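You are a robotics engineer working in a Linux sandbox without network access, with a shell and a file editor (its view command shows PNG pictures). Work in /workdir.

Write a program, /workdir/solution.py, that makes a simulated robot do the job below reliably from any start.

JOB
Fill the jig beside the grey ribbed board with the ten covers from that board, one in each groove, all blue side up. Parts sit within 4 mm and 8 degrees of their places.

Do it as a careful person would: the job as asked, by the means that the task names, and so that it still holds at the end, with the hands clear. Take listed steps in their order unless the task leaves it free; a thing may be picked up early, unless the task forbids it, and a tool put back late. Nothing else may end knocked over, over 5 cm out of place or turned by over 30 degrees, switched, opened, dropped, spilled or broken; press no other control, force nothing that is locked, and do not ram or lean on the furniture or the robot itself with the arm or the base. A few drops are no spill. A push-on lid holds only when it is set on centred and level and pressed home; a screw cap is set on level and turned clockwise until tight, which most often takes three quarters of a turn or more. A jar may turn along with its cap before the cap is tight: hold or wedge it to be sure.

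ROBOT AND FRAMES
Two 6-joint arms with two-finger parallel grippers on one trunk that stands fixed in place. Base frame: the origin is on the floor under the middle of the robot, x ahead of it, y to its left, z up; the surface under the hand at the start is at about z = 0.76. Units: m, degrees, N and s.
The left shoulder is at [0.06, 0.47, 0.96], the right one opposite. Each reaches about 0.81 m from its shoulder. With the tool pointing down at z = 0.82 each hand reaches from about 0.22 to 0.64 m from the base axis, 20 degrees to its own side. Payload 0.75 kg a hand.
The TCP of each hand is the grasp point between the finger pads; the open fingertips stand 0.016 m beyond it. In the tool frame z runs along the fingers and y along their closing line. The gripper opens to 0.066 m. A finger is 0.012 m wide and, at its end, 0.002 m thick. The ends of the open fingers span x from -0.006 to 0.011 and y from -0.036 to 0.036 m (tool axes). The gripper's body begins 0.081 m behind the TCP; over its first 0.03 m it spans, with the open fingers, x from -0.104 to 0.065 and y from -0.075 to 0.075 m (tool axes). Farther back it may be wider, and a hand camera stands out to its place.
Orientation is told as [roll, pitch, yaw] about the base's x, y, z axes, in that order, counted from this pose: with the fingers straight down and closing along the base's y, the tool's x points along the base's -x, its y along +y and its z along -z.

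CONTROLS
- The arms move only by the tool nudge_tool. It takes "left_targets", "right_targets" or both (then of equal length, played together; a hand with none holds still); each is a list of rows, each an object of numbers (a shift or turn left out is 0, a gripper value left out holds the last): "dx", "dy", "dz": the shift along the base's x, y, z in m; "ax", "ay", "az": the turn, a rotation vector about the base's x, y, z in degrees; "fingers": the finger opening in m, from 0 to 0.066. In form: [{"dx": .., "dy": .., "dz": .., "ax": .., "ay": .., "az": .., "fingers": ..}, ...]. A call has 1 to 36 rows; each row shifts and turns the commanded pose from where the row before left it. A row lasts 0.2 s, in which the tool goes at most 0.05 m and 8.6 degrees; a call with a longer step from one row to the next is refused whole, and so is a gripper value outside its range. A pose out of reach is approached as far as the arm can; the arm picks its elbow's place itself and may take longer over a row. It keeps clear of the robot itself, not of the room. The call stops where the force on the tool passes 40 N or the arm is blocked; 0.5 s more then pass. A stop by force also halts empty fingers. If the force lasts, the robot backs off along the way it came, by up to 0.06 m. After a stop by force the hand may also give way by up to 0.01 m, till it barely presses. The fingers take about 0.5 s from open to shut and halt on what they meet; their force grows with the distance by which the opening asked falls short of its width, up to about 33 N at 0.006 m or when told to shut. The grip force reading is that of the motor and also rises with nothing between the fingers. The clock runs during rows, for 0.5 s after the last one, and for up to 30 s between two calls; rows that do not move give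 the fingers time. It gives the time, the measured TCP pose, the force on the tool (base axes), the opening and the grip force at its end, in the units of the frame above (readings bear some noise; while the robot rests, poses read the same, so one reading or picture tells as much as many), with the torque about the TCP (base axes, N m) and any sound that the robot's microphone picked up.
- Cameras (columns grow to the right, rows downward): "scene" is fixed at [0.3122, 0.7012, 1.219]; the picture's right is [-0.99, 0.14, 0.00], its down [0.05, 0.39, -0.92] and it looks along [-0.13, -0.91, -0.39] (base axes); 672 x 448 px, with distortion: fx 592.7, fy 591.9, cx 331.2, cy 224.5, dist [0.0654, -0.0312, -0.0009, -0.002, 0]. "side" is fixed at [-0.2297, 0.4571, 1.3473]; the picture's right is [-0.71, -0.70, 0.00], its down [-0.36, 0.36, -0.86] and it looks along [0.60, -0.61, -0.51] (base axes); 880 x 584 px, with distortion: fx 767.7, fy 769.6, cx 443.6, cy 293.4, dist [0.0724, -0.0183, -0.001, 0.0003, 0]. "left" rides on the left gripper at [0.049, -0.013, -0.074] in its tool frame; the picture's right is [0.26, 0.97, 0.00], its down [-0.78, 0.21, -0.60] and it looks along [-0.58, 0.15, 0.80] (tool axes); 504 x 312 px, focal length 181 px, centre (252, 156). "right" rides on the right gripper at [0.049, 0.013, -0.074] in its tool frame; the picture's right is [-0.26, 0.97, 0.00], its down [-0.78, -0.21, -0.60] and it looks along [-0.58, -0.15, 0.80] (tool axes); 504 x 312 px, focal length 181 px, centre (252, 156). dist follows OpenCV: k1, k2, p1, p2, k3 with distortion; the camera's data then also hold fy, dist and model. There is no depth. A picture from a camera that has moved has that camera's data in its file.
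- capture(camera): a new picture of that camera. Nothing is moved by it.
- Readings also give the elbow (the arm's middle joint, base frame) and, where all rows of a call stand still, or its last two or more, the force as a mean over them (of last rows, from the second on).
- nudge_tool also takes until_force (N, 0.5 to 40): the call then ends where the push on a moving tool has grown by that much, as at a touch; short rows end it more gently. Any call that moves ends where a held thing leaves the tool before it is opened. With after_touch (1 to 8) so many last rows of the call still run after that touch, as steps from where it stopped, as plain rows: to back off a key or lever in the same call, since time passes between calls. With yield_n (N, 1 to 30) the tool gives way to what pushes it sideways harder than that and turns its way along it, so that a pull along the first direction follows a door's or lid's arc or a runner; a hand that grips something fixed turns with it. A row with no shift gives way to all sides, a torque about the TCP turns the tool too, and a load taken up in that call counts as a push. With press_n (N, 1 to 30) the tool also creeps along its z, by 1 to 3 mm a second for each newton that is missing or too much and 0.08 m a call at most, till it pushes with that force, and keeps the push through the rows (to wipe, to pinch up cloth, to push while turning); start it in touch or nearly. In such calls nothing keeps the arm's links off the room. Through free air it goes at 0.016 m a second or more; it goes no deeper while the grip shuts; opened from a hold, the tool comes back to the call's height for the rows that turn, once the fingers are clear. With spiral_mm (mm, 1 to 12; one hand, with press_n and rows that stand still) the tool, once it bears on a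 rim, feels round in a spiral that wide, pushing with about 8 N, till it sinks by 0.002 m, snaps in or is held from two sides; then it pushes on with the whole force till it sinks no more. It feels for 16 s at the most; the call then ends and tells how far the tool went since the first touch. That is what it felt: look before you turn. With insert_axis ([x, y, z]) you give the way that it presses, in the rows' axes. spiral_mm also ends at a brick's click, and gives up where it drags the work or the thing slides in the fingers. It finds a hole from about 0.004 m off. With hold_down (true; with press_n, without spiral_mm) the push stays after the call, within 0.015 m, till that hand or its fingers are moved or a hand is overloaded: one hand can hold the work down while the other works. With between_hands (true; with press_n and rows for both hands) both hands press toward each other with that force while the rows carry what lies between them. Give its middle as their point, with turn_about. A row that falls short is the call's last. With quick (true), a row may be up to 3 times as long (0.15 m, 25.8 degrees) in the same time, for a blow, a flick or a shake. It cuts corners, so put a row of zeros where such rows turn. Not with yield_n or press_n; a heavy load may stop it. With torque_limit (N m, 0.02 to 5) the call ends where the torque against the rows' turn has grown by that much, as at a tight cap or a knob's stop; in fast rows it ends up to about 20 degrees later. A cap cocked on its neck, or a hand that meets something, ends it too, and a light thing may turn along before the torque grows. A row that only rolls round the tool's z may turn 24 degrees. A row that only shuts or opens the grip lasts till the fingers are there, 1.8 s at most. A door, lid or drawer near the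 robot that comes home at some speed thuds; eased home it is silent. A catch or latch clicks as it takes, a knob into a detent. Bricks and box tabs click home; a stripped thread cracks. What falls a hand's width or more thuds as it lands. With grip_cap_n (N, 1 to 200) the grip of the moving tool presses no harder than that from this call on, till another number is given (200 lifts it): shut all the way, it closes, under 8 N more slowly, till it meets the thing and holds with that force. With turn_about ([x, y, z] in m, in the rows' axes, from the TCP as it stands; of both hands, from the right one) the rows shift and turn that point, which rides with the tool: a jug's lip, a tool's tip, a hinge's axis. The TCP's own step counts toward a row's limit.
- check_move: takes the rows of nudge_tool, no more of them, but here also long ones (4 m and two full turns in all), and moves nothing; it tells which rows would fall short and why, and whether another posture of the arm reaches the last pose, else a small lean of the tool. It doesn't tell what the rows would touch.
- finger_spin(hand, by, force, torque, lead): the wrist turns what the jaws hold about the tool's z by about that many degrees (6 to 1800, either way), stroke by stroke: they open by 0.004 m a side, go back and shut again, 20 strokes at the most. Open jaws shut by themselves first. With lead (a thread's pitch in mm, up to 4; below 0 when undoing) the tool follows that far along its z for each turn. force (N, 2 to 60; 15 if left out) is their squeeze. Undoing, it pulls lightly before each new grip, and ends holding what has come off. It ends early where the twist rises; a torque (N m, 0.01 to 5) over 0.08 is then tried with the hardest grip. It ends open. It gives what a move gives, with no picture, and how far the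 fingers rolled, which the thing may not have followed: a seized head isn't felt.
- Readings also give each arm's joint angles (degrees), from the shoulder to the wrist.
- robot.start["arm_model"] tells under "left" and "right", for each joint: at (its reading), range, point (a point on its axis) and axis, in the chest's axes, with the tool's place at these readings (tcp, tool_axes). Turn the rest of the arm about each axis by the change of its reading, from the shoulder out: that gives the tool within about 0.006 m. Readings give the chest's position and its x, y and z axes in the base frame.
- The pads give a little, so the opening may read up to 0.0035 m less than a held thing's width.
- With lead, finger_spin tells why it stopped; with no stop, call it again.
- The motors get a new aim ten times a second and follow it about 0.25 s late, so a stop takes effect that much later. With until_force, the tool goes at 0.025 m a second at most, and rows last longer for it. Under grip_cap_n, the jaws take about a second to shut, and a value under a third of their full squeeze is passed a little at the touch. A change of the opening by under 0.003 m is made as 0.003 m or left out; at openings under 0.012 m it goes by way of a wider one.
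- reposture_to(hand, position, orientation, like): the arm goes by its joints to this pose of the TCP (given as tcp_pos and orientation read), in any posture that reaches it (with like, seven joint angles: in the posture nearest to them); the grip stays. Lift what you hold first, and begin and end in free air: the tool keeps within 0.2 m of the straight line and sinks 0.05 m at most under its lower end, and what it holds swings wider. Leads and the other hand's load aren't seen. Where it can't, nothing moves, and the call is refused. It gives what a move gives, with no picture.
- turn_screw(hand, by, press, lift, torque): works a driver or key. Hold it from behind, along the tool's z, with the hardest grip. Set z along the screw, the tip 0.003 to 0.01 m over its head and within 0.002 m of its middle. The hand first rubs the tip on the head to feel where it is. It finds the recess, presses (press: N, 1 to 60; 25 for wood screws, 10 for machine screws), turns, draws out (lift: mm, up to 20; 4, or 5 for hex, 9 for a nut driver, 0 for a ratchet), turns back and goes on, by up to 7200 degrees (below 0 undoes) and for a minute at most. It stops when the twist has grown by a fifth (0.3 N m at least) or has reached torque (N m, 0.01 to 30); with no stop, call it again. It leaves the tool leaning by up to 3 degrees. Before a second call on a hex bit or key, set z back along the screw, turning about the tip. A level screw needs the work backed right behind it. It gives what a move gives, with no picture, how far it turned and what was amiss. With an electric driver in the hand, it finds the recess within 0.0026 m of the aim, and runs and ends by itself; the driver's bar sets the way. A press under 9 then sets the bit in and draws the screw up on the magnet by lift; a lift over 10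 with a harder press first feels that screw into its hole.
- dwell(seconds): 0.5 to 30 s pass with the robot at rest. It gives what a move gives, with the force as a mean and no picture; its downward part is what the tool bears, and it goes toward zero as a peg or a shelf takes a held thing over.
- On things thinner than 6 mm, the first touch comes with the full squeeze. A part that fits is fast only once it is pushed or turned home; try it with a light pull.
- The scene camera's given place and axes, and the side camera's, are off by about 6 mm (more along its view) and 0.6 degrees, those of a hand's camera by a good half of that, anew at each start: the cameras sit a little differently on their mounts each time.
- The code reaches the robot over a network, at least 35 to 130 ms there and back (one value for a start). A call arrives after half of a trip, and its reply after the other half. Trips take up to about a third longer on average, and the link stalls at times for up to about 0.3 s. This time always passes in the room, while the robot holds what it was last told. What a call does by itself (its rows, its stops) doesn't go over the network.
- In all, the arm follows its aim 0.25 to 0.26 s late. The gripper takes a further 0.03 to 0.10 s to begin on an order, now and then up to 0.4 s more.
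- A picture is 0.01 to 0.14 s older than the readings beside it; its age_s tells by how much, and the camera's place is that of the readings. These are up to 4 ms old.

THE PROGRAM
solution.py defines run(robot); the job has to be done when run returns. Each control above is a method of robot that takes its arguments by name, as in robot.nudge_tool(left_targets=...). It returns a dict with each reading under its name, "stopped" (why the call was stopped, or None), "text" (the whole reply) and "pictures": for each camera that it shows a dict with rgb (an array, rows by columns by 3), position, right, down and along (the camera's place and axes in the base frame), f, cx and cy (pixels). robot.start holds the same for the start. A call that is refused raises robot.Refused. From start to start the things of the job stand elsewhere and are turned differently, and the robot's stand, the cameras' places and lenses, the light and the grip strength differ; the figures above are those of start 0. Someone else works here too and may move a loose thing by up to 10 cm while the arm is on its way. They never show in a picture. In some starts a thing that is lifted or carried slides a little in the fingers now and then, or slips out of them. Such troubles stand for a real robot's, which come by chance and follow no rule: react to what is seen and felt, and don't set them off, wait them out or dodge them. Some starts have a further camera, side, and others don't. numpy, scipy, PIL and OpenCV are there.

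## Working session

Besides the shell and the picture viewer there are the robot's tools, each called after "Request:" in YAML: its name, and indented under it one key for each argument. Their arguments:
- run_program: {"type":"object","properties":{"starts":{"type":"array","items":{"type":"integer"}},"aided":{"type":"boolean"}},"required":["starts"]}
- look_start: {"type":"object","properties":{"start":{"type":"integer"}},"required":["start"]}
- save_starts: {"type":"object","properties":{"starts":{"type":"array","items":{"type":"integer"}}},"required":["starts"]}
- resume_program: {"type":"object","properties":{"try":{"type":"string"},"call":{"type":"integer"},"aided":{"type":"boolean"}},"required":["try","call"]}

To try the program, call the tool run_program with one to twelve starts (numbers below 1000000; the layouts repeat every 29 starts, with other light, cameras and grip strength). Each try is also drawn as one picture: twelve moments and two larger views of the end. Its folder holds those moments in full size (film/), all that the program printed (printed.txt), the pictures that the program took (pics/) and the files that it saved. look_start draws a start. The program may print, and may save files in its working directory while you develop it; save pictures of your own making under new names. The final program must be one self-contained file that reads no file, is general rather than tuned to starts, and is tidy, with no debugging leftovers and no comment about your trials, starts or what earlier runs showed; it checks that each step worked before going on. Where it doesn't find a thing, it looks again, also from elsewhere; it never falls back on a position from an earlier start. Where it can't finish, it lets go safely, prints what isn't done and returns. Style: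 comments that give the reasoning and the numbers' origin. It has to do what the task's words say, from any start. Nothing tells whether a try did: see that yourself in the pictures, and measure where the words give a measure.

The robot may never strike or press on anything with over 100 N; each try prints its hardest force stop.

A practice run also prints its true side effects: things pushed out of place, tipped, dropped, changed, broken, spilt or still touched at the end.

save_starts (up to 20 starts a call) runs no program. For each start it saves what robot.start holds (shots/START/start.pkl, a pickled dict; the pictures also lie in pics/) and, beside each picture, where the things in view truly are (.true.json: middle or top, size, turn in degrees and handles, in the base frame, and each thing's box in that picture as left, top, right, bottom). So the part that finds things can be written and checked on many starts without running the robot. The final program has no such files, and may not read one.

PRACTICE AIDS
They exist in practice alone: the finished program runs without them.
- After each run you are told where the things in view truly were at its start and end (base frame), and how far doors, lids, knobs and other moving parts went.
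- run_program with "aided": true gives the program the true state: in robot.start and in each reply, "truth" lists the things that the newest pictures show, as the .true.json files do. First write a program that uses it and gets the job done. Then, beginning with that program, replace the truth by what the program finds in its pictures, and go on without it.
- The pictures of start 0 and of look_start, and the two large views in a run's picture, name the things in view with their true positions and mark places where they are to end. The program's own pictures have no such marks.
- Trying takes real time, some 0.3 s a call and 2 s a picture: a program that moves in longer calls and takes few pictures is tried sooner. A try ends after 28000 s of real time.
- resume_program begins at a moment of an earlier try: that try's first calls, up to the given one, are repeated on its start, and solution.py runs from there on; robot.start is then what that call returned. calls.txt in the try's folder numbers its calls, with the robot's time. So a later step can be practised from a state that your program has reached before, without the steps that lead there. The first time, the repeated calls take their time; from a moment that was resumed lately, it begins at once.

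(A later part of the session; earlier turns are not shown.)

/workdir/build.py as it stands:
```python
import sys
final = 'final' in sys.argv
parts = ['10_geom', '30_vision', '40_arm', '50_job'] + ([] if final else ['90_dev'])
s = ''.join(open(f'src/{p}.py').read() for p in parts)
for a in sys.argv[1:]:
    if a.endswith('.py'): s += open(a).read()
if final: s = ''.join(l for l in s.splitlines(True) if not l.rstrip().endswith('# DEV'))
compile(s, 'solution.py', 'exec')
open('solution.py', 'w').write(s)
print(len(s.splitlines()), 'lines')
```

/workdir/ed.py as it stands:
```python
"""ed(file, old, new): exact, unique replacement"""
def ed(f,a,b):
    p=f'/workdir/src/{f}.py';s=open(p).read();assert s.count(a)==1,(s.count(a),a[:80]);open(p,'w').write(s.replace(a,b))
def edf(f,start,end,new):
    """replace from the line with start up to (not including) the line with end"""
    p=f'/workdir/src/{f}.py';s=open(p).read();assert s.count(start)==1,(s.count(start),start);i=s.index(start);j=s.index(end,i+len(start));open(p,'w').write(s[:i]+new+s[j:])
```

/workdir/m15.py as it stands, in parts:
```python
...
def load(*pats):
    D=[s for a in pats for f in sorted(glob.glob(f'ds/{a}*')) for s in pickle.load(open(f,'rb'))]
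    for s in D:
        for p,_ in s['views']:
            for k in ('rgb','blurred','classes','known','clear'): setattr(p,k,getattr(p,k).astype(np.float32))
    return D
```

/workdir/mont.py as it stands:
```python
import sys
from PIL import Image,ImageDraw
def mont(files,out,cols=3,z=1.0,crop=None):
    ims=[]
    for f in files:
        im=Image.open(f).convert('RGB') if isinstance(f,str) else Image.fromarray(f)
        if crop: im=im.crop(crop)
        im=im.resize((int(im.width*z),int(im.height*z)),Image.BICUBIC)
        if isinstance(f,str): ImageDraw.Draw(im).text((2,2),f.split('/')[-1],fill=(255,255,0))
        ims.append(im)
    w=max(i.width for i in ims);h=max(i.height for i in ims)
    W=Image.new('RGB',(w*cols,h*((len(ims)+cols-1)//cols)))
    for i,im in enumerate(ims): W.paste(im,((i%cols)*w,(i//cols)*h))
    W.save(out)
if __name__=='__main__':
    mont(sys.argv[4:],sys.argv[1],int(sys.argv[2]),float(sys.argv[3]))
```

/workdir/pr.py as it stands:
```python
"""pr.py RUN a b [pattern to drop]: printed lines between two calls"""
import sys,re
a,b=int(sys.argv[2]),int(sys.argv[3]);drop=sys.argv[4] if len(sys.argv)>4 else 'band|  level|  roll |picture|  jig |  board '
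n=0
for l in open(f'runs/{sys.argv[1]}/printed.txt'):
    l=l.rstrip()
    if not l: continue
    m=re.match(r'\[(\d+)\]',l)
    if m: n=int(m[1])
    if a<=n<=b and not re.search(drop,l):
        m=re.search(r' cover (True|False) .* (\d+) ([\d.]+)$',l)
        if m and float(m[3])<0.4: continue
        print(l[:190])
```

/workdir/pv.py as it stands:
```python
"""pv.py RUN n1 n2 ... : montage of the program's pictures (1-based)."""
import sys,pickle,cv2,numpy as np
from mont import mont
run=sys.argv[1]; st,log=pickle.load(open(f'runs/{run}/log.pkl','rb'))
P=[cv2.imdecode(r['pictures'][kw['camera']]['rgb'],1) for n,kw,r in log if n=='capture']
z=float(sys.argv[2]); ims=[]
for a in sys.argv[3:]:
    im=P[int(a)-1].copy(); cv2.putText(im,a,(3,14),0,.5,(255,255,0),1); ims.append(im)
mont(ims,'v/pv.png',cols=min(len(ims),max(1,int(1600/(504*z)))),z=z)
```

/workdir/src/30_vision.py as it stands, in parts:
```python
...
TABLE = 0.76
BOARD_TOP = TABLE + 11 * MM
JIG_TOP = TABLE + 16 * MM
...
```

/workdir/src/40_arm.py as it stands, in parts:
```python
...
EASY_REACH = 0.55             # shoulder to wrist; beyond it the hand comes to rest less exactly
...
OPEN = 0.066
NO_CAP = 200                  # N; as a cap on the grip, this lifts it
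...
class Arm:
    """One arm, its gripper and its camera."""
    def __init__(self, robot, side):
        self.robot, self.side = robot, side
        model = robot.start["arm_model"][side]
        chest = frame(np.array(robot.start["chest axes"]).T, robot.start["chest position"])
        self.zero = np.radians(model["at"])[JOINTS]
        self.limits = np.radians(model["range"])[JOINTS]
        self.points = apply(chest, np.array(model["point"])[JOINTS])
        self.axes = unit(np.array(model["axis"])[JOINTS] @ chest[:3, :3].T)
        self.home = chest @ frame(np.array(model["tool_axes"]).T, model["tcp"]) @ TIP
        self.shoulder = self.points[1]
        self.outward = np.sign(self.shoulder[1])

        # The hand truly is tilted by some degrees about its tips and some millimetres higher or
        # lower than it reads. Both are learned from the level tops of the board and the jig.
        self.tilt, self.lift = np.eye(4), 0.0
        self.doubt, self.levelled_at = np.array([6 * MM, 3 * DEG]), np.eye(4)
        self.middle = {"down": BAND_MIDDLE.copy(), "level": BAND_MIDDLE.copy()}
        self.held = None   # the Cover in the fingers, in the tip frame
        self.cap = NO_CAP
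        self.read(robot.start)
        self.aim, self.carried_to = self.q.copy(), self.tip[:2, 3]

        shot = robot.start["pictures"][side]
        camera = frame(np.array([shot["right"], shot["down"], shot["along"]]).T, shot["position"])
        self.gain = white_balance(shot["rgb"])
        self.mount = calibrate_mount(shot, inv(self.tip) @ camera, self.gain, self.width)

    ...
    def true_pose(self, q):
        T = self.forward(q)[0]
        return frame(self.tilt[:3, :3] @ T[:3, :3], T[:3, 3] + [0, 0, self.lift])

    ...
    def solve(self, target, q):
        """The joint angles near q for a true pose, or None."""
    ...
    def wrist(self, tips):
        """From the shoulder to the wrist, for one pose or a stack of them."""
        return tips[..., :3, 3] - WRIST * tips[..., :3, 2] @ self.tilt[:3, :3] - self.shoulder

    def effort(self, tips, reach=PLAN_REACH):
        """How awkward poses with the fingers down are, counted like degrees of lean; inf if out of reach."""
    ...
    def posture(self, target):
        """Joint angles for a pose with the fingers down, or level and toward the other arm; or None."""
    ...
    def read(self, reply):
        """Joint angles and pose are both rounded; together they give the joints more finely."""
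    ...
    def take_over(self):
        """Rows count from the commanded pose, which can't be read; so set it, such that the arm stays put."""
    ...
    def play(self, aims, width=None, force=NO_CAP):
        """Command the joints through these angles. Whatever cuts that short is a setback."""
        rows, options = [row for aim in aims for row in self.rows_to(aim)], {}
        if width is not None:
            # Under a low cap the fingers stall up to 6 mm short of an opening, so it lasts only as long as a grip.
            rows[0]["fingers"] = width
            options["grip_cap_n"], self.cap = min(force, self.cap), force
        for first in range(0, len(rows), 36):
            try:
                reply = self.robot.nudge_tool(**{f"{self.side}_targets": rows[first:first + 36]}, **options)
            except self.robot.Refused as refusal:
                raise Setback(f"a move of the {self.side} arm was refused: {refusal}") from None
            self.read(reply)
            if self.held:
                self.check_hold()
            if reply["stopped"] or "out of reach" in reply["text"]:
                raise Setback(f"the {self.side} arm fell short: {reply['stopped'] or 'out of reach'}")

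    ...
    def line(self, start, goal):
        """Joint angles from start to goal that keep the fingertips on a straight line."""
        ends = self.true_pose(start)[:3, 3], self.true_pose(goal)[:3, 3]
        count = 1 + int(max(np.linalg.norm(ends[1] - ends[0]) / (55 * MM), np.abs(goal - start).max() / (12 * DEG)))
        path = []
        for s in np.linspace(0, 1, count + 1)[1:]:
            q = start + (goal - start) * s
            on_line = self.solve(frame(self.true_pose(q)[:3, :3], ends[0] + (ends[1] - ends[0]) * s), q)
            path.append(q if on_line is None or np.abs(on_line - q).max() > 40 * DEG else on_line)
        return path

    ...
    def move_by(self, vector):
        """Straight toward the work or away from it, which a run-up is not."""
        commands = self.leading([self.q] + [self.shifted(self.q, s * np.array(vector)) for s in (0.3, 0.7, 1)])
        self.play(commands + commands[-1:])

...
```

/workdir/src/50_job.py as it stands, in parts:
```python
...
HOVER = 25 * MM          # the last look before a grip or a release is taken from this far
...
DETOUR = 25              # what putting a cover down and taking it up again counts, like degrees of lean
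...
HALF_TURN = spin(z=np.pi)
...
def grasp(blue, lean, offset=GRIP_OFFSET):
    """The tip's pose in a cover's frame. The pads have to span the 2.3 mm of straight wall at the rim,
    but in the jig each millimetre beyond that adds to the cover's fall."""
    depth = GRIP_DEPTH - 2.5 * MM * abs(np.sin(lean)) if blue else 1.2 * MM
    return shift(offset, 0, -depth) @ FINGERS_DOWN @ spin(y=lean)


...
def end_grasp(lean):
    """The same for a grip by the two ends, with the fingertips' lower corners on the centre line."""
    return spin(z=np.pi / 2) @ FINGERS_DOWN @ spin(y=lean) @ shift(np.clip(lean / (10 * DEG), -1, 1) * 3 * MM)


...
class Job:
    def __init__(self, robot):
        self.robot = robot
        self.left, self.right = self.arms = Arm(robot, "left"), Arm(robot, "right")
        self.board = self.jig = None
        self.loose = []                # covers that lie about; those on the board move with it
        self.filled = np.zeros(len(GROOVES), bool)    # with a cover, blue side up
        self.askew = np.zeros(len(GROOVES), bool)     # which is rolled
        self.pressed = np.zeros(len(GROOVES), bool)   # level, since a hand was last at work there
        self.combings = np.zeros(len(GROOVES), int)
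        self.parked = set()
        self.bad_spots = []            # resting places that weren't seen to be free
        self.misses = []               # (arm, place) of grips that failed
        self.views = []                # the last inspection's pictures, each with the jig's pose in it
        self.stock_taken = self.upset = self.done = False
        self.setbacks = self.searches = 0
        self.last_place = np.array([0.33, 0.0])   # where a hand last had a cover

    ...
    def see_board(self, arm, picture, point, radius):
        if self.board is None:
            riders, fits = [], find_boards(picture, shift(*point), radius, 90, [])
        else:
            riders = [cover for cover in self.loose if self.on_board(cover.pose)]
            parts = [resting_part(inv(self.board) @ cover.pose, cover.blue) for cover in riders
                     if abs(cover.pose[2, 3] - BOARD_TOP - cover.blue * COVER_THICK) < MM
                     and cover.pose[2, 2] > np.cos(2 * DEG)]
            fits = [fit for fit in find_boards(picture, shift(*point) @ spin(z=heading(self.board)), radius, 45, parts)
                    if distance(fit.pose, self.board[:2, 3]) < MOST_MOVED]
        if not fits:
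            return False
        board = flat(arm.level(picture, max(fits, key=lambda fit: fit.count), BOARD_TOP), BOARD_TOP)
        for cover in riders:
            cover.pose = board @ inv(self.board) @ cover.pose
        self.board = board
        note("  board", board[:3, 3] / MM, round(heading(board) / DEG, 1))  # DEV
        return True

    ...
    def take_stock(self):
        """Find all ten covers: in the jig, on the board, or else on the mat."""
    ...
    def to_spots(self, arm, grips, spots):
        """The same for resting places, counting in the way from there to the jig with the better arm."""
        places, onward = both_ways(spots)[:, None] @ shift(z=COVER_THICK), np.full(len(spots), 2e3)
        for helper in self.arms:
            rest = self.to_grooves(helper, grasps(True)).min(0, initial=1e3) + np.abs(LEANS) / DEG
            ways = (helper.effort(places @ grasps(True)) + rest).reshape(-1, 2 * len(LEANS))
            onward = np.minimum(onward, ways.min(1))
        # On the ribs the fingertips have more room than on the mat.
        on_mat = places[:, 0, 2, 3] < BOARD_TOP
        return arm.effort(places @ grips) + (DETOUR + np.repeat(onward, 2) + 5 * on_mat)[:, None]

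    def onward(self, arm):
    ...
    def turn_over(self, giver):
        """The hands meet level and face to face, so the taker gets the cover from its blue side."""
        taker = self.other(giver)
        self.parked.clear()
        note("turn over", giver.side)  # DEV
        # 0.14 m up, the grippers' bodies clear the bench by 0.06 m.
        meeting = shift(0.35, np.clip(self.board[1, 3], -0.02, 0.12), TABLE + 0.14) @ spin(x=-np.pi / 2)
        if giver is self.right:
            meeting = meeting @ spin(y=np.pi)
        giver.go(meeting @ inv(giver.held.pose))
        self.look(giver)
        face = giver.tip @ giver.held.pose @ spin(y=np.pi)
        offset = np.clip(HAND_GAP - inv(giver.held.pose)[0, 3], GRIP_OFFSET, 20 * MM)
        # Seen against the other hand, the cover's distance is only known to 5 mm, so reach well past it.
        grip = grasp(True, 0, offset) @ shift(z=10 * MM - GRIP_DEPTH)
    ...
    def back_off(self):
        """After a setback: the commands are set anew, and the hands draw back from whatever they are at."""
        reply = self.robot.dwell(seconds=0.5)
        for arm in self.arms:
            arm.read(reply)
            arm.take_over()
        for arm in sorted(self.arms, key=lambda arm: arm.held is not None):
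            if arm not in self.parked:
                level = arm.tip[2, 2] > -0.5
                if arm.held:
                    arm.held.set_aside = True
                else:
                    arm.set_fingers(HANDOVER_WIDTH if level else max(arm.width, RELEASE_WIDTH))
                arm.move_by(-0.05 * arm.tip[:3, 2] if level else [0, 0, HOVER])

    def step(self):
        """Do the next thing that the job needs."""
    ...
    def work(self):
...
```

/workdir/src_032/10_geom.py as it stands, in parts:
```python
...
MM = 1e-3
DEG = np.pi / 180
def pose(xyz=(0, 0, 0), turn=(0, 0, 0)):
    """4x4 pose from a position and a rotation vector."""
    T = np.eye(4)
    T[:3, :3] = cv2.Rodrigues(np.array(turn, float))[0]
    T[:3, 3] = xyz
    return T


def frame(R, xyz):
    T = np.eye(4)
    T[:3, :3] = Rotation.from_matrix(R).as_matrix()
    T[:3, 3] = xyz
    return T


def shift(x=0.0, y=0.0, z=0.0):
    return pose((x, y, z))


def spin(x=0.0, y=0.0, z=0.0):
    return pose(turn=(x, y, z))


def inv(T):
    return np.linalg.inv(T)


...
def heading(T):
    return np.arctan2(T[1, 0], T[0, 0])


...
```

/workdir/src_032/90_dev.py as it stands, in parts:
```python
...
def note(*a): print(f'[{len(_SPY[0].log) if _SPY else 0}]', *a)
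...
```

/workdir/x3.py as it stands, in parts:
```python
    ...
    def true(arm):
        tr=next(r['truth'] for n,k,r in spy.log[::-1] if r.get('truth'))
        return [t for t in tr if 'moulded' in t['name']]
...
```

```bash
cd /workdir && ls shots | tr '\n' ' '; cat dv.py; python3 - <<'E'
import json,glob
for s in range(29):
    T={}
    for f in glob.glob(f'shots/{s}/pics/*.true.json')+glob.glob(f'shots/{s}/*.true.json'):
        d=json.load(open(f))
        for t in (d if isinstance(d,list) else d.get('things',[])):
            c=t.get('centre') or t.get('middle')
            if t['name']=='ribbed board' and c[1]>.3: continue
            T[t['name']]=c
    print(s,[(k[:6],[round(x,3) for x in T[k][:2]]) for k in ('ribbed board','grooved jig number eight','press lever','hand roller') if k in T])
E
```

```text
0 1 10 11 12 13 14 15 16 17 18 19 2 20 21 22 23 24 25 26 27 28 29 3 30 31 32 33 34 35 36 37 38 39 4 40 41 42 43 44 45 46 47 48 49 5 50 51 52 53 54 55 56 57 58 59 6 7 8 9 """offline helpers on top of the current sources"""
import pickle,sys
for _f in ('10_geom','30_vision','40_arm','50_job'): exec(open(f'/workdir/src/{_f}.py').read())
from mont import mont
np.set_printoptions(precision=2,suppress=True,linewidth=200)
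QUIET=[True]
def note(*a):
    if not QUIET[0]: print(*a)
def trace(p): pass
class Run:
    def __init__(s,name):
        s.st,s.log=pickle.load(open(f'/workdir/runs/{name}/log.pkl','rb'))
        s.caps=[i for i,(n,kw,r) in enumerate(s.log) if n=='capture']
        s.gain={k:white_balance(s.st['pictures'][k]['rgb']) for k in ('left','right')}
    def width(s,i,side):
        for n,kw,r in s.log[i::-1]:
            if side+'_width' in r: return r[side+'_width']
        return s.st[side+'_width']
    def pic(s,k):
        i=s.caps[k-1];n,kw,r=s.log[i];side=kw['camera'];c=dict(r['pictures'][side]);c['rgb']=cv2.imdecode(c['rgb'],1);z=r['state']
        p=Picture(c,z['tip'],z['mount'],s.gain[side],s.width(i,side),z['doubt']);p.truth=r.get('truth');p.side=side;p.raw=c['rgb'];return p
def draw(pic,os,z=3,crop=None):
    im=cv2.resize(getattr(pic,'raw',pic.rgb.astype(np.uint8)),None,fx=z,fy=z,interpolation=cv2.INTER_CUBIC)
    for o in os:
        for p in o['u']: cv2.circle(im,tuple(((p+.5)*z).clip(-1e4,1e4).astype(int).tolist()),1,(255,0,255),-1)
        for p,r in zip(o['tgt'],o['r']): cv2.circle(im,tuple(((p+.5)*z).astype(int).tolist()),1,(255,255,0) if abs(r)<.7 else (255,0,0),-1)
    if crop: im=im[crop[1]*z:crop[3]*z,crop[0]*z:crop[2]*z]
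    return im
def cls(p):
    c=p.classes;return (c[...,:1]*128+c[...,1:2]*[-128,30,-128]+c[...,2:3]*[-128,-60,127]+c[...,3:]*[127,0,-128]).astype(np.uint8)
U=np.repeat([MM,DEG],3)
0 [('ribbed', [0.338, 0.073]), ('groove', [0.349, -0.108]), ('press ', [0.609, -0.22]), ('hand r', [0.51, 0.063])]
1 [('ribbed', [0.408, -0.016]), ('groove', [0.404, -0.209]), ('press ', [0.659, -0.27]), ('hand r', [0.56, 0.012])]
2 [('ribbed', [0.329, 0.056]), ('groove', [0.38, -0.122]), ('press ', [0.609, -0.22]), ('hand r', [0.51, 0.062])]
3 [('ribbed', [0.355, 0.095]), ('groove', [0.369, -0.178]), ('press ', [0.609, -0.22]), ('hand r', [0.51, 0.062])]
4 [('ribbed', [0.358, 0.059]), ('groove', [0.37, -0.08]), ('press ', [0.609, -0.22]), ('hand r', [0.51, 0.063])]
5 [('ribbed', [0.356, 0.098]), ('groove', [0.35, -0.16]), ('press ', [0.609, -0.22]), ('hand r', [0.51, 0.062])]
6 [('ribbed', [0.371, 0.079]), ('groove', [0.315, -0.113]), ('press ', [0.609, -0.22]), ('hand r', [0.51, 0.063])]
7 [('ribbed', [0.344, 0.065]), ('groove', [0.352, -0.125]), ('hand r', [0.51, 0.062])]
8 [('ribbed', [0.334, 0.026]), ('groove', [0.345, -0.155]), ('hand r', [0.51, 0.012])]
9 [('ribbed', [0.363, 0.052]), ('groove', [0.382, -0.2]), ('press ', [0.609, -0.27]), ('hand r', [0.51, 0.012])]
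10 [('ribbed', [0.335, 0.082]), ('groove', [0.341, -0.124]), ('press ', [0.609, -0.22]), ('hand r', [0.51, 0.062])]
11 [('ribbed', [0.429, 0.104]), ('groove', [0.404, -0.123]), ('press ', [0.709, -0.22]), ('hand r', [0.61, 0.063])]
12 [('ribbed', [0.383, 0.198]), ('groove', [0.408, -0.017])]
13 [('ribbed', [0.356, 0.108]), ('groove', [0.32, -0.14]), ('press ', [0.609, -0.22]), ('hand r', [0.51, 0.063])]
14 [('ribbed', [0.341, 0.101]), ('groove', [0.318, -0.134]), ('hand r', [0.51, 0.063])]
15 [('ribbed', [0.383, 0.044]), ('groove', [0.482, -0.171]), ('press ', [0.659, -0.27]), ('hand r', [0.56, 0.012])]
16 [('ribbed', [0.398, 0.112]), ('groove', [0.351, -0.101]), ('press ', [0.659, -0.17]), ('hand r', [0.56, 0.112])]
17 [('ribbed', [0.368, 0.065]), ('groove', [0.315, -0.113]), ('press ', [0.609, -0.22]), ('hand r', [0.51, 0.063])]
18 [('ribbed', [0.384, 0.115]), ('groove', [0.448, -0.081]), ('press ', [0.659, -0.17]), ('hand r', [0.56, 0.113])]
19 [('ribbed', [0.374, 0.123]), ('groove', [0.414, -0.109]), ('press ', [0.659, -0.17]), ('hand r', [0.56, 0.112])]
20 [('ribbed', [0.342, -0.031]), ('groove', [0.341, -0.199]), ('press ', [0.609, -0.27]), ('hand r', [0.51, 0.012])]
21 [('ribbed', [0.328, 0.106]), ('groove', [0.364, -0.137]), ('press ', [0.609, -0.22]), ('hand r', [0.51, 0.062])]
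22 [('ribbed', [0.413, 0.091]), ('groove', [0.427, -0.105]), ('press ', [0.659, -0.17]), ('hand r', [0.56, 0.112])]
23 [('ribbed', [0.344, 0.096]), ('groove', [0.391, -0.173]), ('press ', [0.609, -0.22]), ('hand r', [0.51, 0.063])]
24 [('ribbed', [0.34, 0.094]), ('groove', [0.417, -0.123]), ('press ', [0.609, -0.22]), ('hand r', [0.51, 0.063])]
25 [('ribbed', [0.34, 0.099]), ('groove', [0.4, -0.105]), ('press ', [0.609, -0.22])]
26 [('ribbed', [0.352, 0.091]), ('groove', [0.334, -0.105]), ('press ', [0.609, -0.17]), ('hand r', [0.51, 0.112])]
27 [('ribbed', [0.371, 0.089]), ('groove', [0.442, -0.091]), ('press ', [0.659, -0.22]), ('hand r', [0.56, 0.062])]
28 [('ribbed', [0.385, 0.115]), ('groove', [0.409, -0.12]), ('press ', [0.659, -0.17]), ('hand r', [0.56, 0.112])]
```

```bash
cd /workdir && cat > e1.py <<'E'
from ed import *
ed('40_arm', """            rows[0]["fingers"] = width
""", """            rows[0]["fingers"] = min(width, OPEN)
""")
ed('40_arm', """        self.cap = NO_CAP
""", """        self.cap = NO_CAP
        self.inland = 0.35   # an x well inside the bench's front edge, over which covers are carried
""")
ed('40_arm', '''        """Joint angles from start to goal that keep the fingertips on a straight line."""
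        ends = self.true_pose(start)[:3, 3], self.true_pose(goal)[:3, 3]
        count = 1 + int(max(np.linalg.norm(ends[1] - ends[0]) / (55 * MM), np.abs(goal - start).max() / (12 * DEG)))
        path = []
        for s in np.linspace(0, 1, count + 1)[1:]:
            q = start + (goal - start) * s
            on_line = self.solve(frame(self.true_pose(q)[:3, :3], ends[0] + (ends[1] - ends[0]) * s), q)
''', '''        """Joint angles from start to goal that keep the fingertips on a straight line. With a cover
        the line bends away from the bench's edge, so that one that slips doesn't end on the floor."""
        ends = self.true_pose(start)[:3, 3], self.true_pose(goal)[:3, 3]
        length, path = np.linalg.norm(ends[1] - ends[0]), []
        count = 1 + int(max(length / (55 * MM), np.abs(goal - start).max() / (12 * DEG)))
        for s in np.linspace(0, 1, count + 1)[1:]:
            q = start + (goal - start) * s
            tip = frame(self.true_pose(q)[:3, :3], ends[0] + (ends[1] - ends[0]) * s)
            if self.held:
                room = max(EASY_REACH - np.linalg.norm(self.wrist(tip)), 0)
                tip[0, 3] += np.clip(self.inland - tip[0, 3], 0, min(0.7 * length * min(s, 1 - s), room))
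            on_line = self.solve(tip, q)
''')
ed('50_job', """        for cover in riders:
            cover.pose = board @ inv(self.board) @ cover.pose
""", """        if self.board is None:
            # The board stands 0.11 to 0.16 m inside the bench's edge, and tools lie 0.14 m or more behind it.
            self.left.inland = self.right.inland = np.clip(board[0, 3] + 0.03, 0.35, 0.43)
        for cover in riders:
            cover.pose = board @ inv(self.board) @ cover.pose
""")
ed('50_job', """        # On the ribs the fingertips have more room than on the mat.
        on_mat = places[:, 0, 2, 3] < BOARD_TOP
        return arm.effort(places @ grips) + (DETOUR + np.repeat(onward, 2) + 5 * on_mat)[:, None]
""", """        # On the ribs the fingertips have more room than on the mat, and near the edge a cover may fall off.
        x, _, z = places[:, 0, :3, 3].T
        drawbacks = 5 * (z < BOARD_TOP) + 0.1 * (arm.inland - x).clip(0) / MM
        return arm.effort(places @ grips) + (DETOUR + np.repeat(onward, 2) + drawbacks)[:, None]
""")
ed('50_job', "meeting = shift(0.35, np.clip(self.board[1, 3], -0.02, 0.12), TABLE + 0.14)", "meeting = shift(giver.inland, np.clip(self.board[1, 3], -0.02, 0.12), TABLE + 0.14)")
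ed('50_job', """        for arm in sorted(self.arms, key=lambda arm: arm.held is not None):
            if arm not in self.parked:
                level""", """        for arm in sorted(self.arms, key=lambda arm: arm.held is not None):
            if arm not in self.parked | self.drawn_back:
                self.drawn_back.add(arm)   # only once, even if this is cut short
                level""")
ed('50_job', """                arm.move_by(-0.05 * arm.tip[:3, 2] if level else [0, 0, HOVER])
""", """                arm.move_by(-0.05 * arm.tip[:3, 2] if level else [0, 0, HOVER])
        self.drawn_back.clear()
""")
ed('50_job', "        self.parked = set()\n", "        self.parked, self.drawn_back = set(), set()\n")
E
python3 e1.py; cat > m43.py <<'E'
from dv import *
class R: pass
for s in (0,11):
    r=R(); r.start=pickle.load(open(f'shots/{s}/start.pkl','rb'))
    L,Rr=Arm(r,'left'),Arm(r,'right')
    print(np.degrees(L.limits).T)
    for x in (.35,.39,.43):
      for y in (-.02,.12):
        for giver,taker in ((L,Rr),(Rr,L)):
            m=shift(x,y,TABLE+.14)@spin(x=-np.pi/2)
            if giver is Rr: m=m@spin(y=np.pi)
            out=[]
            for lean in (-30,0,30):
                q=giver.posture(m@grasp(False,lean*DEG)); out.append(None if q is None else np.degrees(q).round())
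            g=m@spin(y=np.pi)@grasp(True,0,.01)
            for so in (.1,0):
                q=taker.posture(g@shift(z=-so)); out.append(None if q is None else np.degrees(q).round())
            if s==0: print(x,y,giver.side,*out, round(np.linalg.norm(taker.wrist(g)),3))
E
python3 m43.py; grep -n dwell runs/036_start100/calls.txt runs/036_start103/calls.txt; ls runs/036_start100/pics | grep png | tr '\n' ' '
```

```text
[[-175. -104.    2. -175. -105. -175.]
 [ 175.   70.  178.  175.  126.  175.]]
0.35 -0.02 left None [ 42.  41. 105. 127.  68. -64.] [ 37.  54.  75.  94.  85. -39.] [ 26.  32. 129. 115.  82. 107.] [ 41.  36. 116. 127.  72. 111.] 0.372
0.35 -0.02 right [ 34.  48.  89.  93.  87. 133.] [ 40.  36. 116. 127.  73. 112.] None [ 30.  35. 119. 118.  77. -68.] [ 42.  41. 105. 127.  68. -63.] 0.413
0.35 0.12 left [ 40.  29. 140. 160.  80. -86.] [ 24.  34. 124. 112.  81. -69.] [ 22.  44.  96.  84.  95. -51.] [ 45.  39. 109. 131.  68. 113.] [ 54.  48.  89. 135.  56. 119.] 0.474
0.35 0.12 right [ 46.  63.  55.  98.  76. 150.] [ 53.  48.  89. 135.  57. 119.] None [  7.  32. 129.  97.  88. -71.] [ 24.  34. 123. 113.  81. -69.] 0.335
0.39 -0.02 left None [ 39.  44.  97. 122.  67. -58.] [ 34.  60.  62.  92.  86. -32.] [ 23.  35. 121. 112.  80. 113.] [ 37.  39. 108. 122.  71. 117.] 0.403
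0.39 -0.02 right [ 32.  52.  79.  91.  89. 139.] [ 37.  39. 109. 122.  72. 117.] None [ 27.  38. 111. 114.  76. -62.] [ 39.  44.  97. 122.  67. -58.] 0.443
0.39 0.12 left [ 35.  30. 134. 154.  76. -83.] [ 22.  37. 115. 109.  80. -64.] [ 20.  49.  86.  83.  97. -45.] [ 41.  42. 102. 125.  67. 119.] [ 50.  51.  81. 129.  55. 125.] 0.498
0.39 0.12 right None [ 50.  51.  81. 129.  56. 125.] None [  6.  35. 121.  96.  87. -66.] [ 22.  37. 115. 109.  80. -64.] 0.371
0.43 -0.02 left [ 48.  41. 105. 165.  57. -82.] [ 36.  48.  88. 117.  66. -52.] None [ 21.  38. 112. 108.  80. 118.] [ 34.  43. 100. 118.  70. 122.] 0.435
0.43 -0.02 right [ 29.  58.  66.  90.  90. 146.] [ 33.  43. 100. 118.  71. 122.] [ 47.  37. 116. 165.  63.  97.] [ 25.  42. 102. 111.  76. -57.] [ 36.  48.  87. 117.  66. -52.] 0.474
0.43 0.12 left [ 31.  33. 127. 149.  72. -80.] [ 20.  40. 106. 106.  79. -58.] [ 19.  55.  73.  83.  99. -38.] [ 38.  46.  94. 121.  66. 124.] [ 47.  55.  72. 123.  55. 132.] 0.525
0.43 0.12 right None [ 46.  55.  72. 123.  55. 132.] None [  6.  38. 111.  95.  87. -60.] [ 20.  41. 106. 107.  79. -58.] 0.408
[[-175. -104.    2. -175. -105. -175.]
 [ 175.   70.  178.  175.  126.  175.]]
runs/036_start100/calls.txt:59:59 131.0 s dwell
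runs/036_start100/calls.txt:129:129 312.6 s dwell
runs/036_start100/calls.txt:190:190 473.3 s dwell
runs/036_start100/calls.txt:227:227 572.7 s dwell
runs/036_start103/calls.txt:125:125 344.9 s dwell
runs/036_start103/calls.txt:248:248 680.5 s dwell
runs/036_start103/calls.txt:443:443 1230.9 s dwell
000_left.png 000_right.png 000_scene.png 000_side.png 006_left.png 010_right.png 014_right.png 019_right.png 022_right.png 026_right.png 028_right.png 032_right.png 036_right.png 039_right.png 044_right.png 047_right.png 054_right.png 057_right.png 060_right.png 065_right.png 068_right.png 072_right.png 075_right.png 083_right.png 086_right.png 088_right.png 092_left.png 096_right.png 098_right.png 109_right.png 111_right.png 114_right.png 118_left.png 120_left.png 125_left.png 127_left.png 129_left.png 133_left.png 135_left.png 142_left.png 145_left.png 150_left.png 154_left.png 159_right.png 168_right.png 170_right.png 172_right.png 176_left.png 179_left.png 181_left.png 187_left.png 190_left.png 194_left.png 202_right.png 204_right.png 210_right.png 216_right.png 218_right.png 220_right.png 223_right.png 227_right.png 235_right.png 238_right.png 240_right.png 243_left.png 247_left.png 249_left.png 258_left.png 263_left.png 265_left.png 276_right.png 278_right.png 280_right.png 283_left.png 287_right.png 294_right.png 297_right.png 299_right.png 302_right.png 305_left.png 307_left.png 314_left.png 317_left.png 320_left.png 328_right.png 330_right.png 335_right.png 342_right.png 344_right.png 346_right.png 349_right.png 352_left.png 354_left.png 362_left.png 365_left.png 369_right.png 371_right.png 379_right.png 382_right.png 388_right.png 394_right.png 401_right.png 403_right.png 405_right.png 408_right.png 411_left.png 414_left.png 420_left.png 422_left.png 426_right.png 428_right.png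 436_right.png 439_right.png 445_right.png 450_right.png 456_right.png 458_right.png 460_right.png 463_right.png 466_right.png 468_right.png 474_right.png 476_right.png 481_right.png 484_right.png 490_right.png 492_right.png 497_right.png 499_right.png 504_right.png 506_right.png 511_right.png 514_right.png 521_right.png 523_right.png 528_right.png 530_right.png 536_right.png 538_right.png 545_right.png 547_right.png 549_right.png 
```

```bash
cd /workdir && cat > m43.py <<'E'
from dv import *
class R: pass
r=R(); r.start=pickle.load(open(f'shots/0/start.pkl','rb'))
L,Rr=Arm(r,'left'),Arm(r,'right')
for x in (.35,.39,.43):
  for y in (-.02,.05,.12):
    for giver,taker in ((L,Rr),(Rr,L)):
        m=shift(x,y,TABLE+.14)@spin(x=-np.pi/2)
        if giver is Rr: m=m@spin(y=np.pi)
        out=''
        for lean in range(-35,36,5):
            q=giver.posture(m@grasp(False,lean*DEG)); out+='.' if q is None else '#' if lean else '0'
        e=giver.posture(m@end_grasp(0)); e2=giver.posture(m@HALF_TURN@end_grasp(0))
        print(x,y,giver.side[0],out,e is not None,e2 is not None)
E
python3 m43.py; grep -h "choose .* False" runs/03[0-5]*/printed.txt | sed 's/.*choose \(\w*\) .*lean \(\S*\) .*/\1 \2/' | sort | uniq -c
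python3 - <<'E'
import cv2
from mont import mont
ims=[cv2.imread(f'runs/036_start100/pics/{n}.png')[...,::-1].copy() for n in ('057_right','060_right','065_right','068_right','125_left','127_left','129_left','133_left','135_left')]
mont([i[...,::-1] for i in ims],'v/x.png',cols=3,z=1); mont(ims,'v/pv.png',cols=3,z=1)
E
```

```text
0.35 -0.02 l ..#####0####### True True
0.35 -0.02 r #######0#####.. True True
0.35 0.05 l .######0####### True True
0.35 0.05 r #######0####..# True True
0.35 0.12 l #######0####### True True
0.35 0.12 r .######0###...# True True
0.39 -0.02 l ..#####0####### True True
0.39 -0.02 r #######0#####.. True True
0.39 0.05 l .######0####### True True
0.39 0.05 r #######0#####.. True True
0.39 0.12 l #######0####### True True
0.39 0.12 r ...####0####..# True True
0.43 -0.02 l .######0#####.. True True
0.43 -0.02 r #######0######. True True
0.43 0.05 l #######0####### True True
0.43 0.05 r ..#####0#####.. True True
0.43 0.12 l #######0####### True True
0.43 0.12 r ....###0#####.. True True
      1 left -10
     70 left 0
      1 left 10
      1 left 5
      9 right 0
```

View /workdir/v/pv.png

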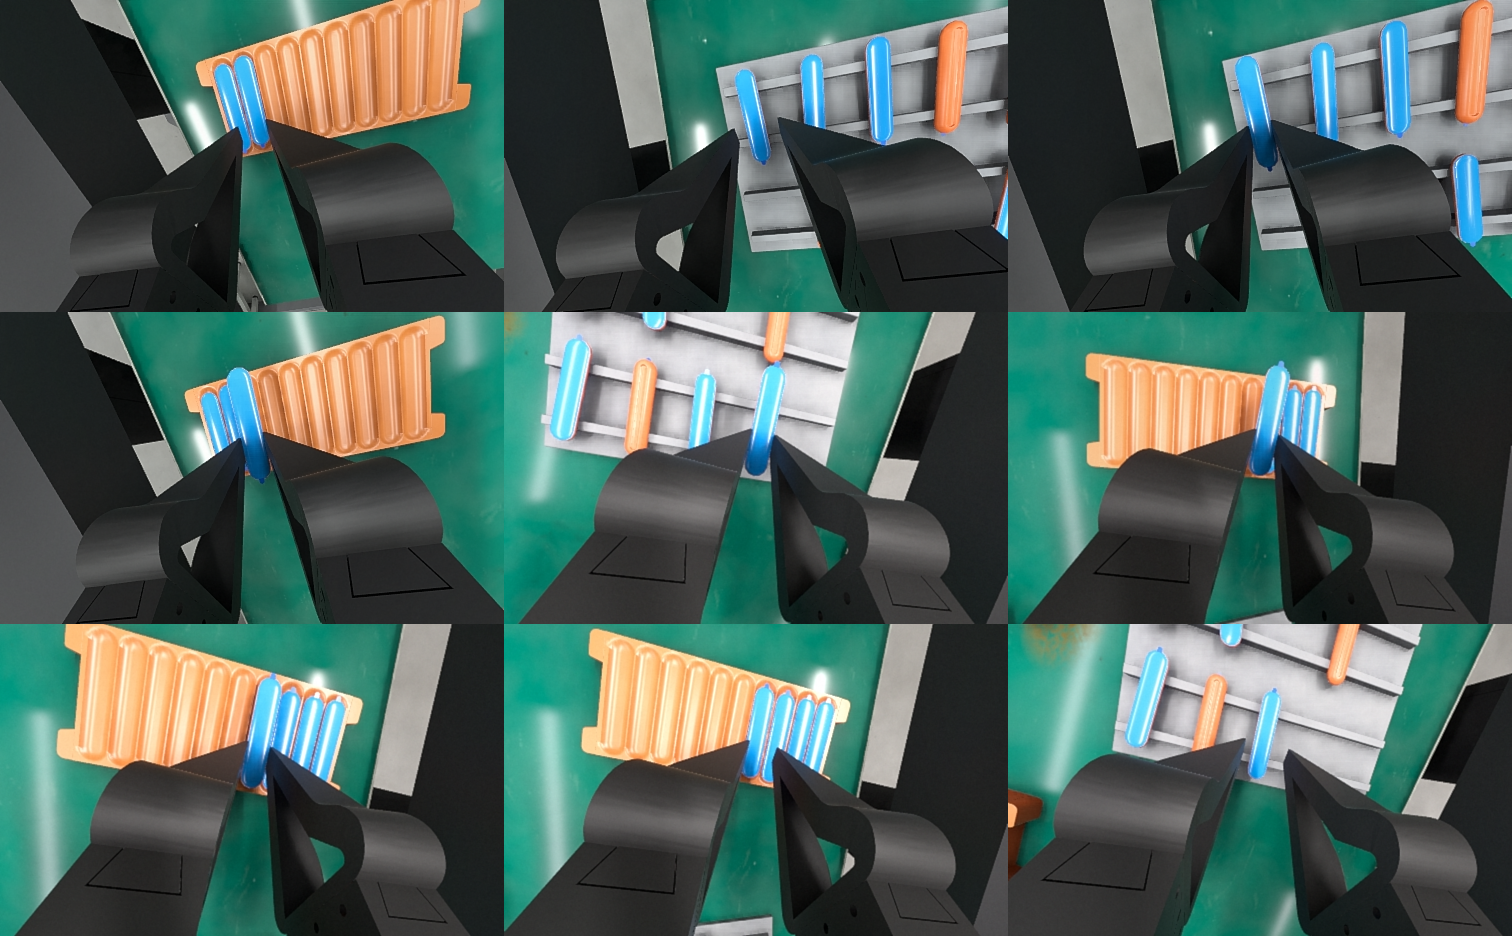

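```bash
cd /workdir && cat > fv.py <<'E'
"""fv.py RUN [before after]: for a final-build try, the pictures just before and after each setback; fv.py RUN c n1 n2..: by call"""
import sys,glob,cv2
from mont import mont
run=sys.argv[1]
calls=[l.split() for l in open(f'runs/{run}/calls.txt') if l[0].isdigit()]
pics=[f for f in sorted(glob.glob(f'runs/{run}/pics/*.png'),key=lambda f:int(f.split('/')[-1].split('_')[0])) if '/000_' not in f]
caps=[int(c[0]) for c in calls if c[-1]=='capture']
print(len(caps),len(pics))
sb=[l.strip() for l in open(f'runs/{run}/printed.txt') if l.startswith('Setback')]
dw=[int(c[0]) for c in calls if c[-1]=='dwell']
for d,s in zip(dw,sb): print(d,s)
def im(k):
    i=cv2.imread(pics[k])[...,::-1].copy(); cv2.putText(i,str(caps[k]),(3,16),0,.6,(255,255,0),2); return i
if len(sys.argv)>2 and sys.argv[2]=='c':
    ks=[k for k,c in enumerate(caps) if int(sys.argv[3])<=c<=int(sys.argv[4])]
    mont([im(k) for k in ks],'v/pv.png',cols=3 if len(ks)>4 else 2,z=1 if len(ks)>4 else 1.5)
elif dw:
    ks=[]
    for d in dw[:int(sys.argv[2]) if len(sys.argv)>2 else 6]:
        k=sum(c<d for c in caps); ks+=[k-2,k-1,min(k,len(caps)-1)]
    mont([im(k) for k in ks],'v/pv.png',cols=3,z=1)
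E
python3 fv.py 036_start100
```

```text
138 138
59 Setback: a cover may not lie level in its groove.
129 Setback: a cover isn't where it was.
190 Setback: a cover isn't where it was.
227 Setback: the left hand has lost its cover.
```

View /workdir/v/pv.png

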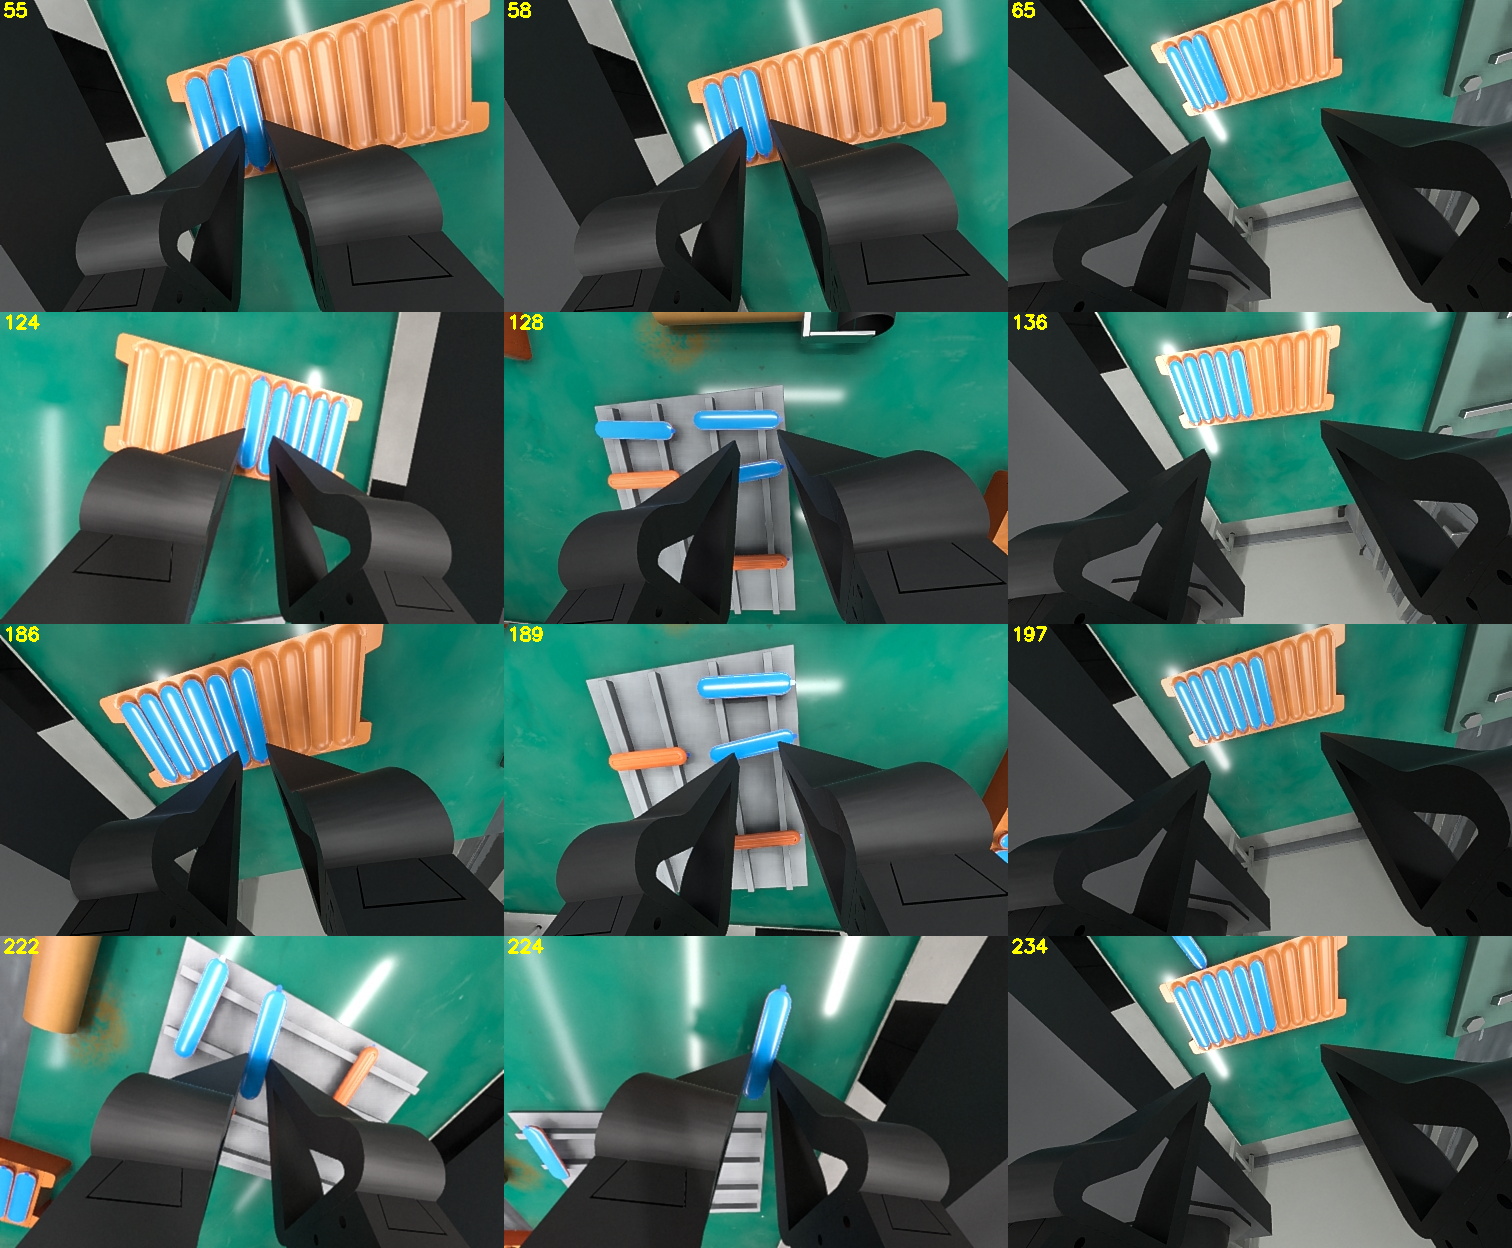

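Request:
save_starts:
  starts: [100,102,103]

```text
shots/100: start.pkl, pics/000_scene.true.json, pics/000_right.true.json, pics/000_left.true.json, pics/000_side.true.json
shots/102: start.pkl, pics/000_scene.true.json, pics/000_right.true.json, pics/000_left.true.json, pics/000_side.true.json
shots/103: start.pkl, pics/000_scene.true.json, pics/000_right.true.json, pics/000_left.true.json, pics/000_side.true.json
```

```bash
cd /workdir && cat > xf.py <<'E'

def resumed_job(robot):
    """Development only: a Job for a resumed final-build try."""
    import json, glob
    now = robot.start
    robot.start = _pk.load(open(f'/workdir/shots/{START}/start.pkl', 'rb'))
    job = Job(robot)
    for arm in job.arms:
        arm.read(now); arm.take_over()
    for f in glob.glob(f'/workdir/shots/{START}/pics/*.true.json'):
        d = json.load(open(f))
        for t in (d if isinstance(d, list) else d['things']):
            c = t.get('centre') or t.get('middle')
            if 'number eight' in t['name']: job.jig = pose((*c[:2], JIG_TOP), (0, 0, t['yaw'] * DEG))
            if t['name'] == 'ribbed board' and c[1] < .3: job.board = pose((*c[:2], BOARD_TOP), (0, 0, t['yaw'] * DEG))
    job.left.inland = job.right.inland = np.clip(job.board[0, 3] + 0.03, 0.35, 0.43)
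    return job
def _run(robot):
    resumed_job(robot).work()
E
cat > x20.py <<'E'
START=100
def _run(robot):
    job=resumed_job(robot); job.take_stock()
    note([(c.blue,(c.pose[:3,3]/MM).round(),round(heading(c.pose)/DEG),c.likeness) for c in job.loose])
E
python3 build.py xf.py x20.py; sed -n 57,66p runs/036_start100/calls.txt
```

```text
1819 lines
57 129.6 s nudge_tool
58 129.7 s capture
59 131.0 s dwell
60 131.8 s reposture_to
61 132.6 s reposture_to
62 133.7 s nudge_tool
63 135.3 s nudge_tool
64 140.4 s nudge_tool
65 140.5 s capture
66 145.1 s nudge_tool
```

Request:
resume_program:
  try: "036_start100"
  call: 63
  aided: true

```text
start 100: the program ran to its end; ended at 164 s after 12 calls; force stops 0; side effects: none; picture: runs/038_start100/film.png
truly, at the start (base frame, m): grooved jig number eight middle [0.32, -0.14, 0.768], turned -96.0 degrees; moulded cover middle [0.274, 0.136, 0.773], turned -80.0 degrees; moulded cover middle [0.282, 0.062, 0.773], turned -79.0 degrees; moulded cover middle [0.312, 0.141, 0.773], turned -85.0 degrees; moulded cover middle [0.321, 0.065, 0.773], turned -82.0 degrees; moulded cover middle [0.351, 0.148, 0.773], turned -82.0 degrees; moulded cover middle [0.36, 0.069, 0.773], turned -78.0 degrees; moulded cover middle [0.39, 0.152, 0.773], turned -84.0 degrees; moulded cover middle [0.399, 0.074, 0.773], turned -77.0 degrees; moulded cover middle [0.429, 0.154, 0.773], turned -90.0 degrees; moulded cover middle [0.438, 0.078, 0.773], turned -88.0 degrees; ribbed board middle [0.356, 0.108, 0.765], turned -83.0 degrees; press lever middle [0.609, -0.22, 1.078], turned to -0.0 degrees (shut 0.0, open 80.0); hand roller middle [0.51, 0.063, 0.772], turned -90.0 degrees; roller wheel middle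 [0.51, 0.0, 0.775], turned to 0.4 degrees (shut 0.0, open 360.0); plastic cover middle [0.498, 0.28, 0.776], turned -90.0 degrees
truly, at the end (base frame, m): grooved jig number eight middle [0.32, -0.14, 0.768], turned -96.0 degrees; moulded cover middle [0.281, -0.134, 0.777], turned -96.0 degrees; moulded cover middle [0.254, -0.133, 0.776], turned -96.0 degrees; moulded cover middle [0.312, 0.141, 0.773], turned -85.0 degrees; moulded cover middle [0.321, 0.065, 0.773], turned -82.0 degrees; moulded cover middle [0.351, 0.148, 0.773], turned -82.0 degrees; moulded cover middle [0.268, -0.134, 0.776], turned -96.0 degrees; moulded cover middle [0.39, 0.152, 0.773], turned -84.0 degrees; moulded cover middle [0.399, 0.074, 0.773], turned -77.0 degrees; moulded cover middle [0.429, 0.154, 0.773], turned -90.0 degrees; moulded cover middle [0.438, 0.078, 0.773], turned -88.0 degrees; ribbed board middle [0.356, 0.108, 0.765], turned -83.0 degrees; plastic cover middle [0.498, 0.28, 0.776], turned -90.0 degrees; hand roller middle [0.51, 0.063, 0.772], turned -90.0 degrees; plastic cover middle [0.513, 0.281, 0.776], turned -90.0 degrees; plastic cover middle [0.528, 0.281, 0.776], turned -90.0 degrees
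truly, parts that move: press lever turns from 0 (shut) to 80 (open) degrees: -0 at the start, -0 to -0 on the way, -0 at the end; roller wheel turns from 0 (shut) to 360 (open) degrees: 0.4 at the start, 0.4 to 0.4 on the way, 0.4 at the end; clear key slides from 0 (shut) to 2 (open) mm: -0 at the start, -0 to -0 on the way, -0 at the end; plus-one key slides from 0 (shut) to 2 (open) mm: -0 at the start, -0 to -0 on the way, -0 at the end; press ram slides from 0 (shut) to 28 (open) mm: 0 at the start, 0 to 0 on the way, 0 at the end
```

```bash
cd /workdir && python3 pr.py 038_start100 0 50 'band|level|picture' | head -50; python3 pv.py 038_start100 2 4
```

```text
[5]   jig [ 318.1 -136.1  776. ] -97.8
[5]     roll 0 [-0.4 -0.1  0.1  9.7 -0.2  0. ] 2.9 52 0.9
[5]     roll 1 [-0.6 -0.3  0.1 -2.7 -0.1  0.2] 3.4 50 0.86
[5]     roll 2 [-0.8 -0.1  0.  -6.9 -0.1  0.1] 3.3 48 0.83
[7]   jig [ 318.7 -138.4  776. ] -98.2
[9]   jig [ 319.1 -135.7  776. ] -97.9
[9]     roll 0 [-0.2  0.2 -0.2  2.  -0.2 -0.1] 2.1 54 0.93
[9]     roll 1 [-1.2  0.3 -0.3 -0.   0.   0.3] 2.0 56 0.97
[9]     roll 2 [-1.9 -0.2  0.2  6.   0.1 -0.2] 2.2 49 0.84
[9]  filled [1 1 1 0 0 0 0 0 0 0] askew [] rolls [ 2.2 -0.1  5.8  0.   0.   0.   0.   0.   0.   0. ]
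[12]   board [355.  114.8 771. ] -78.1
[12]     cover True [309.4 144.1 776. ] -80 58 1.0
[12]     cover True [346.6 154.  776.1] -76 58 1.0
[12]     cover True [422.6 167.8 775.9] -85 58 1.0
[12]     cover True [400.7  84.6 776.2] -71 58 1.0
[12]     cover True [438.2  92.1 776.1] -83 58 1.0
[12]     cover True [426.7  71.4 781.2] -167 32 0.55
[12]     cover False [325.1  68.6 771.1] -77 44 0.96
[12]     cover False [385.3 161.9 770.9] -79 58 1.0
[12]     cover False [383.4 162.3 775.6] -79 58 1.0
[12]  stock 8 3 []
[12] [(True, array([309., 144., 776.]), -80, np.float64(1.0)), (True, array([347., 154., 776.]), -76, np.float64(1.0)), (True, array([423., 168., 776.]), -85, np.float64(1.0)), (True, array(
cpu 2.341620779
```

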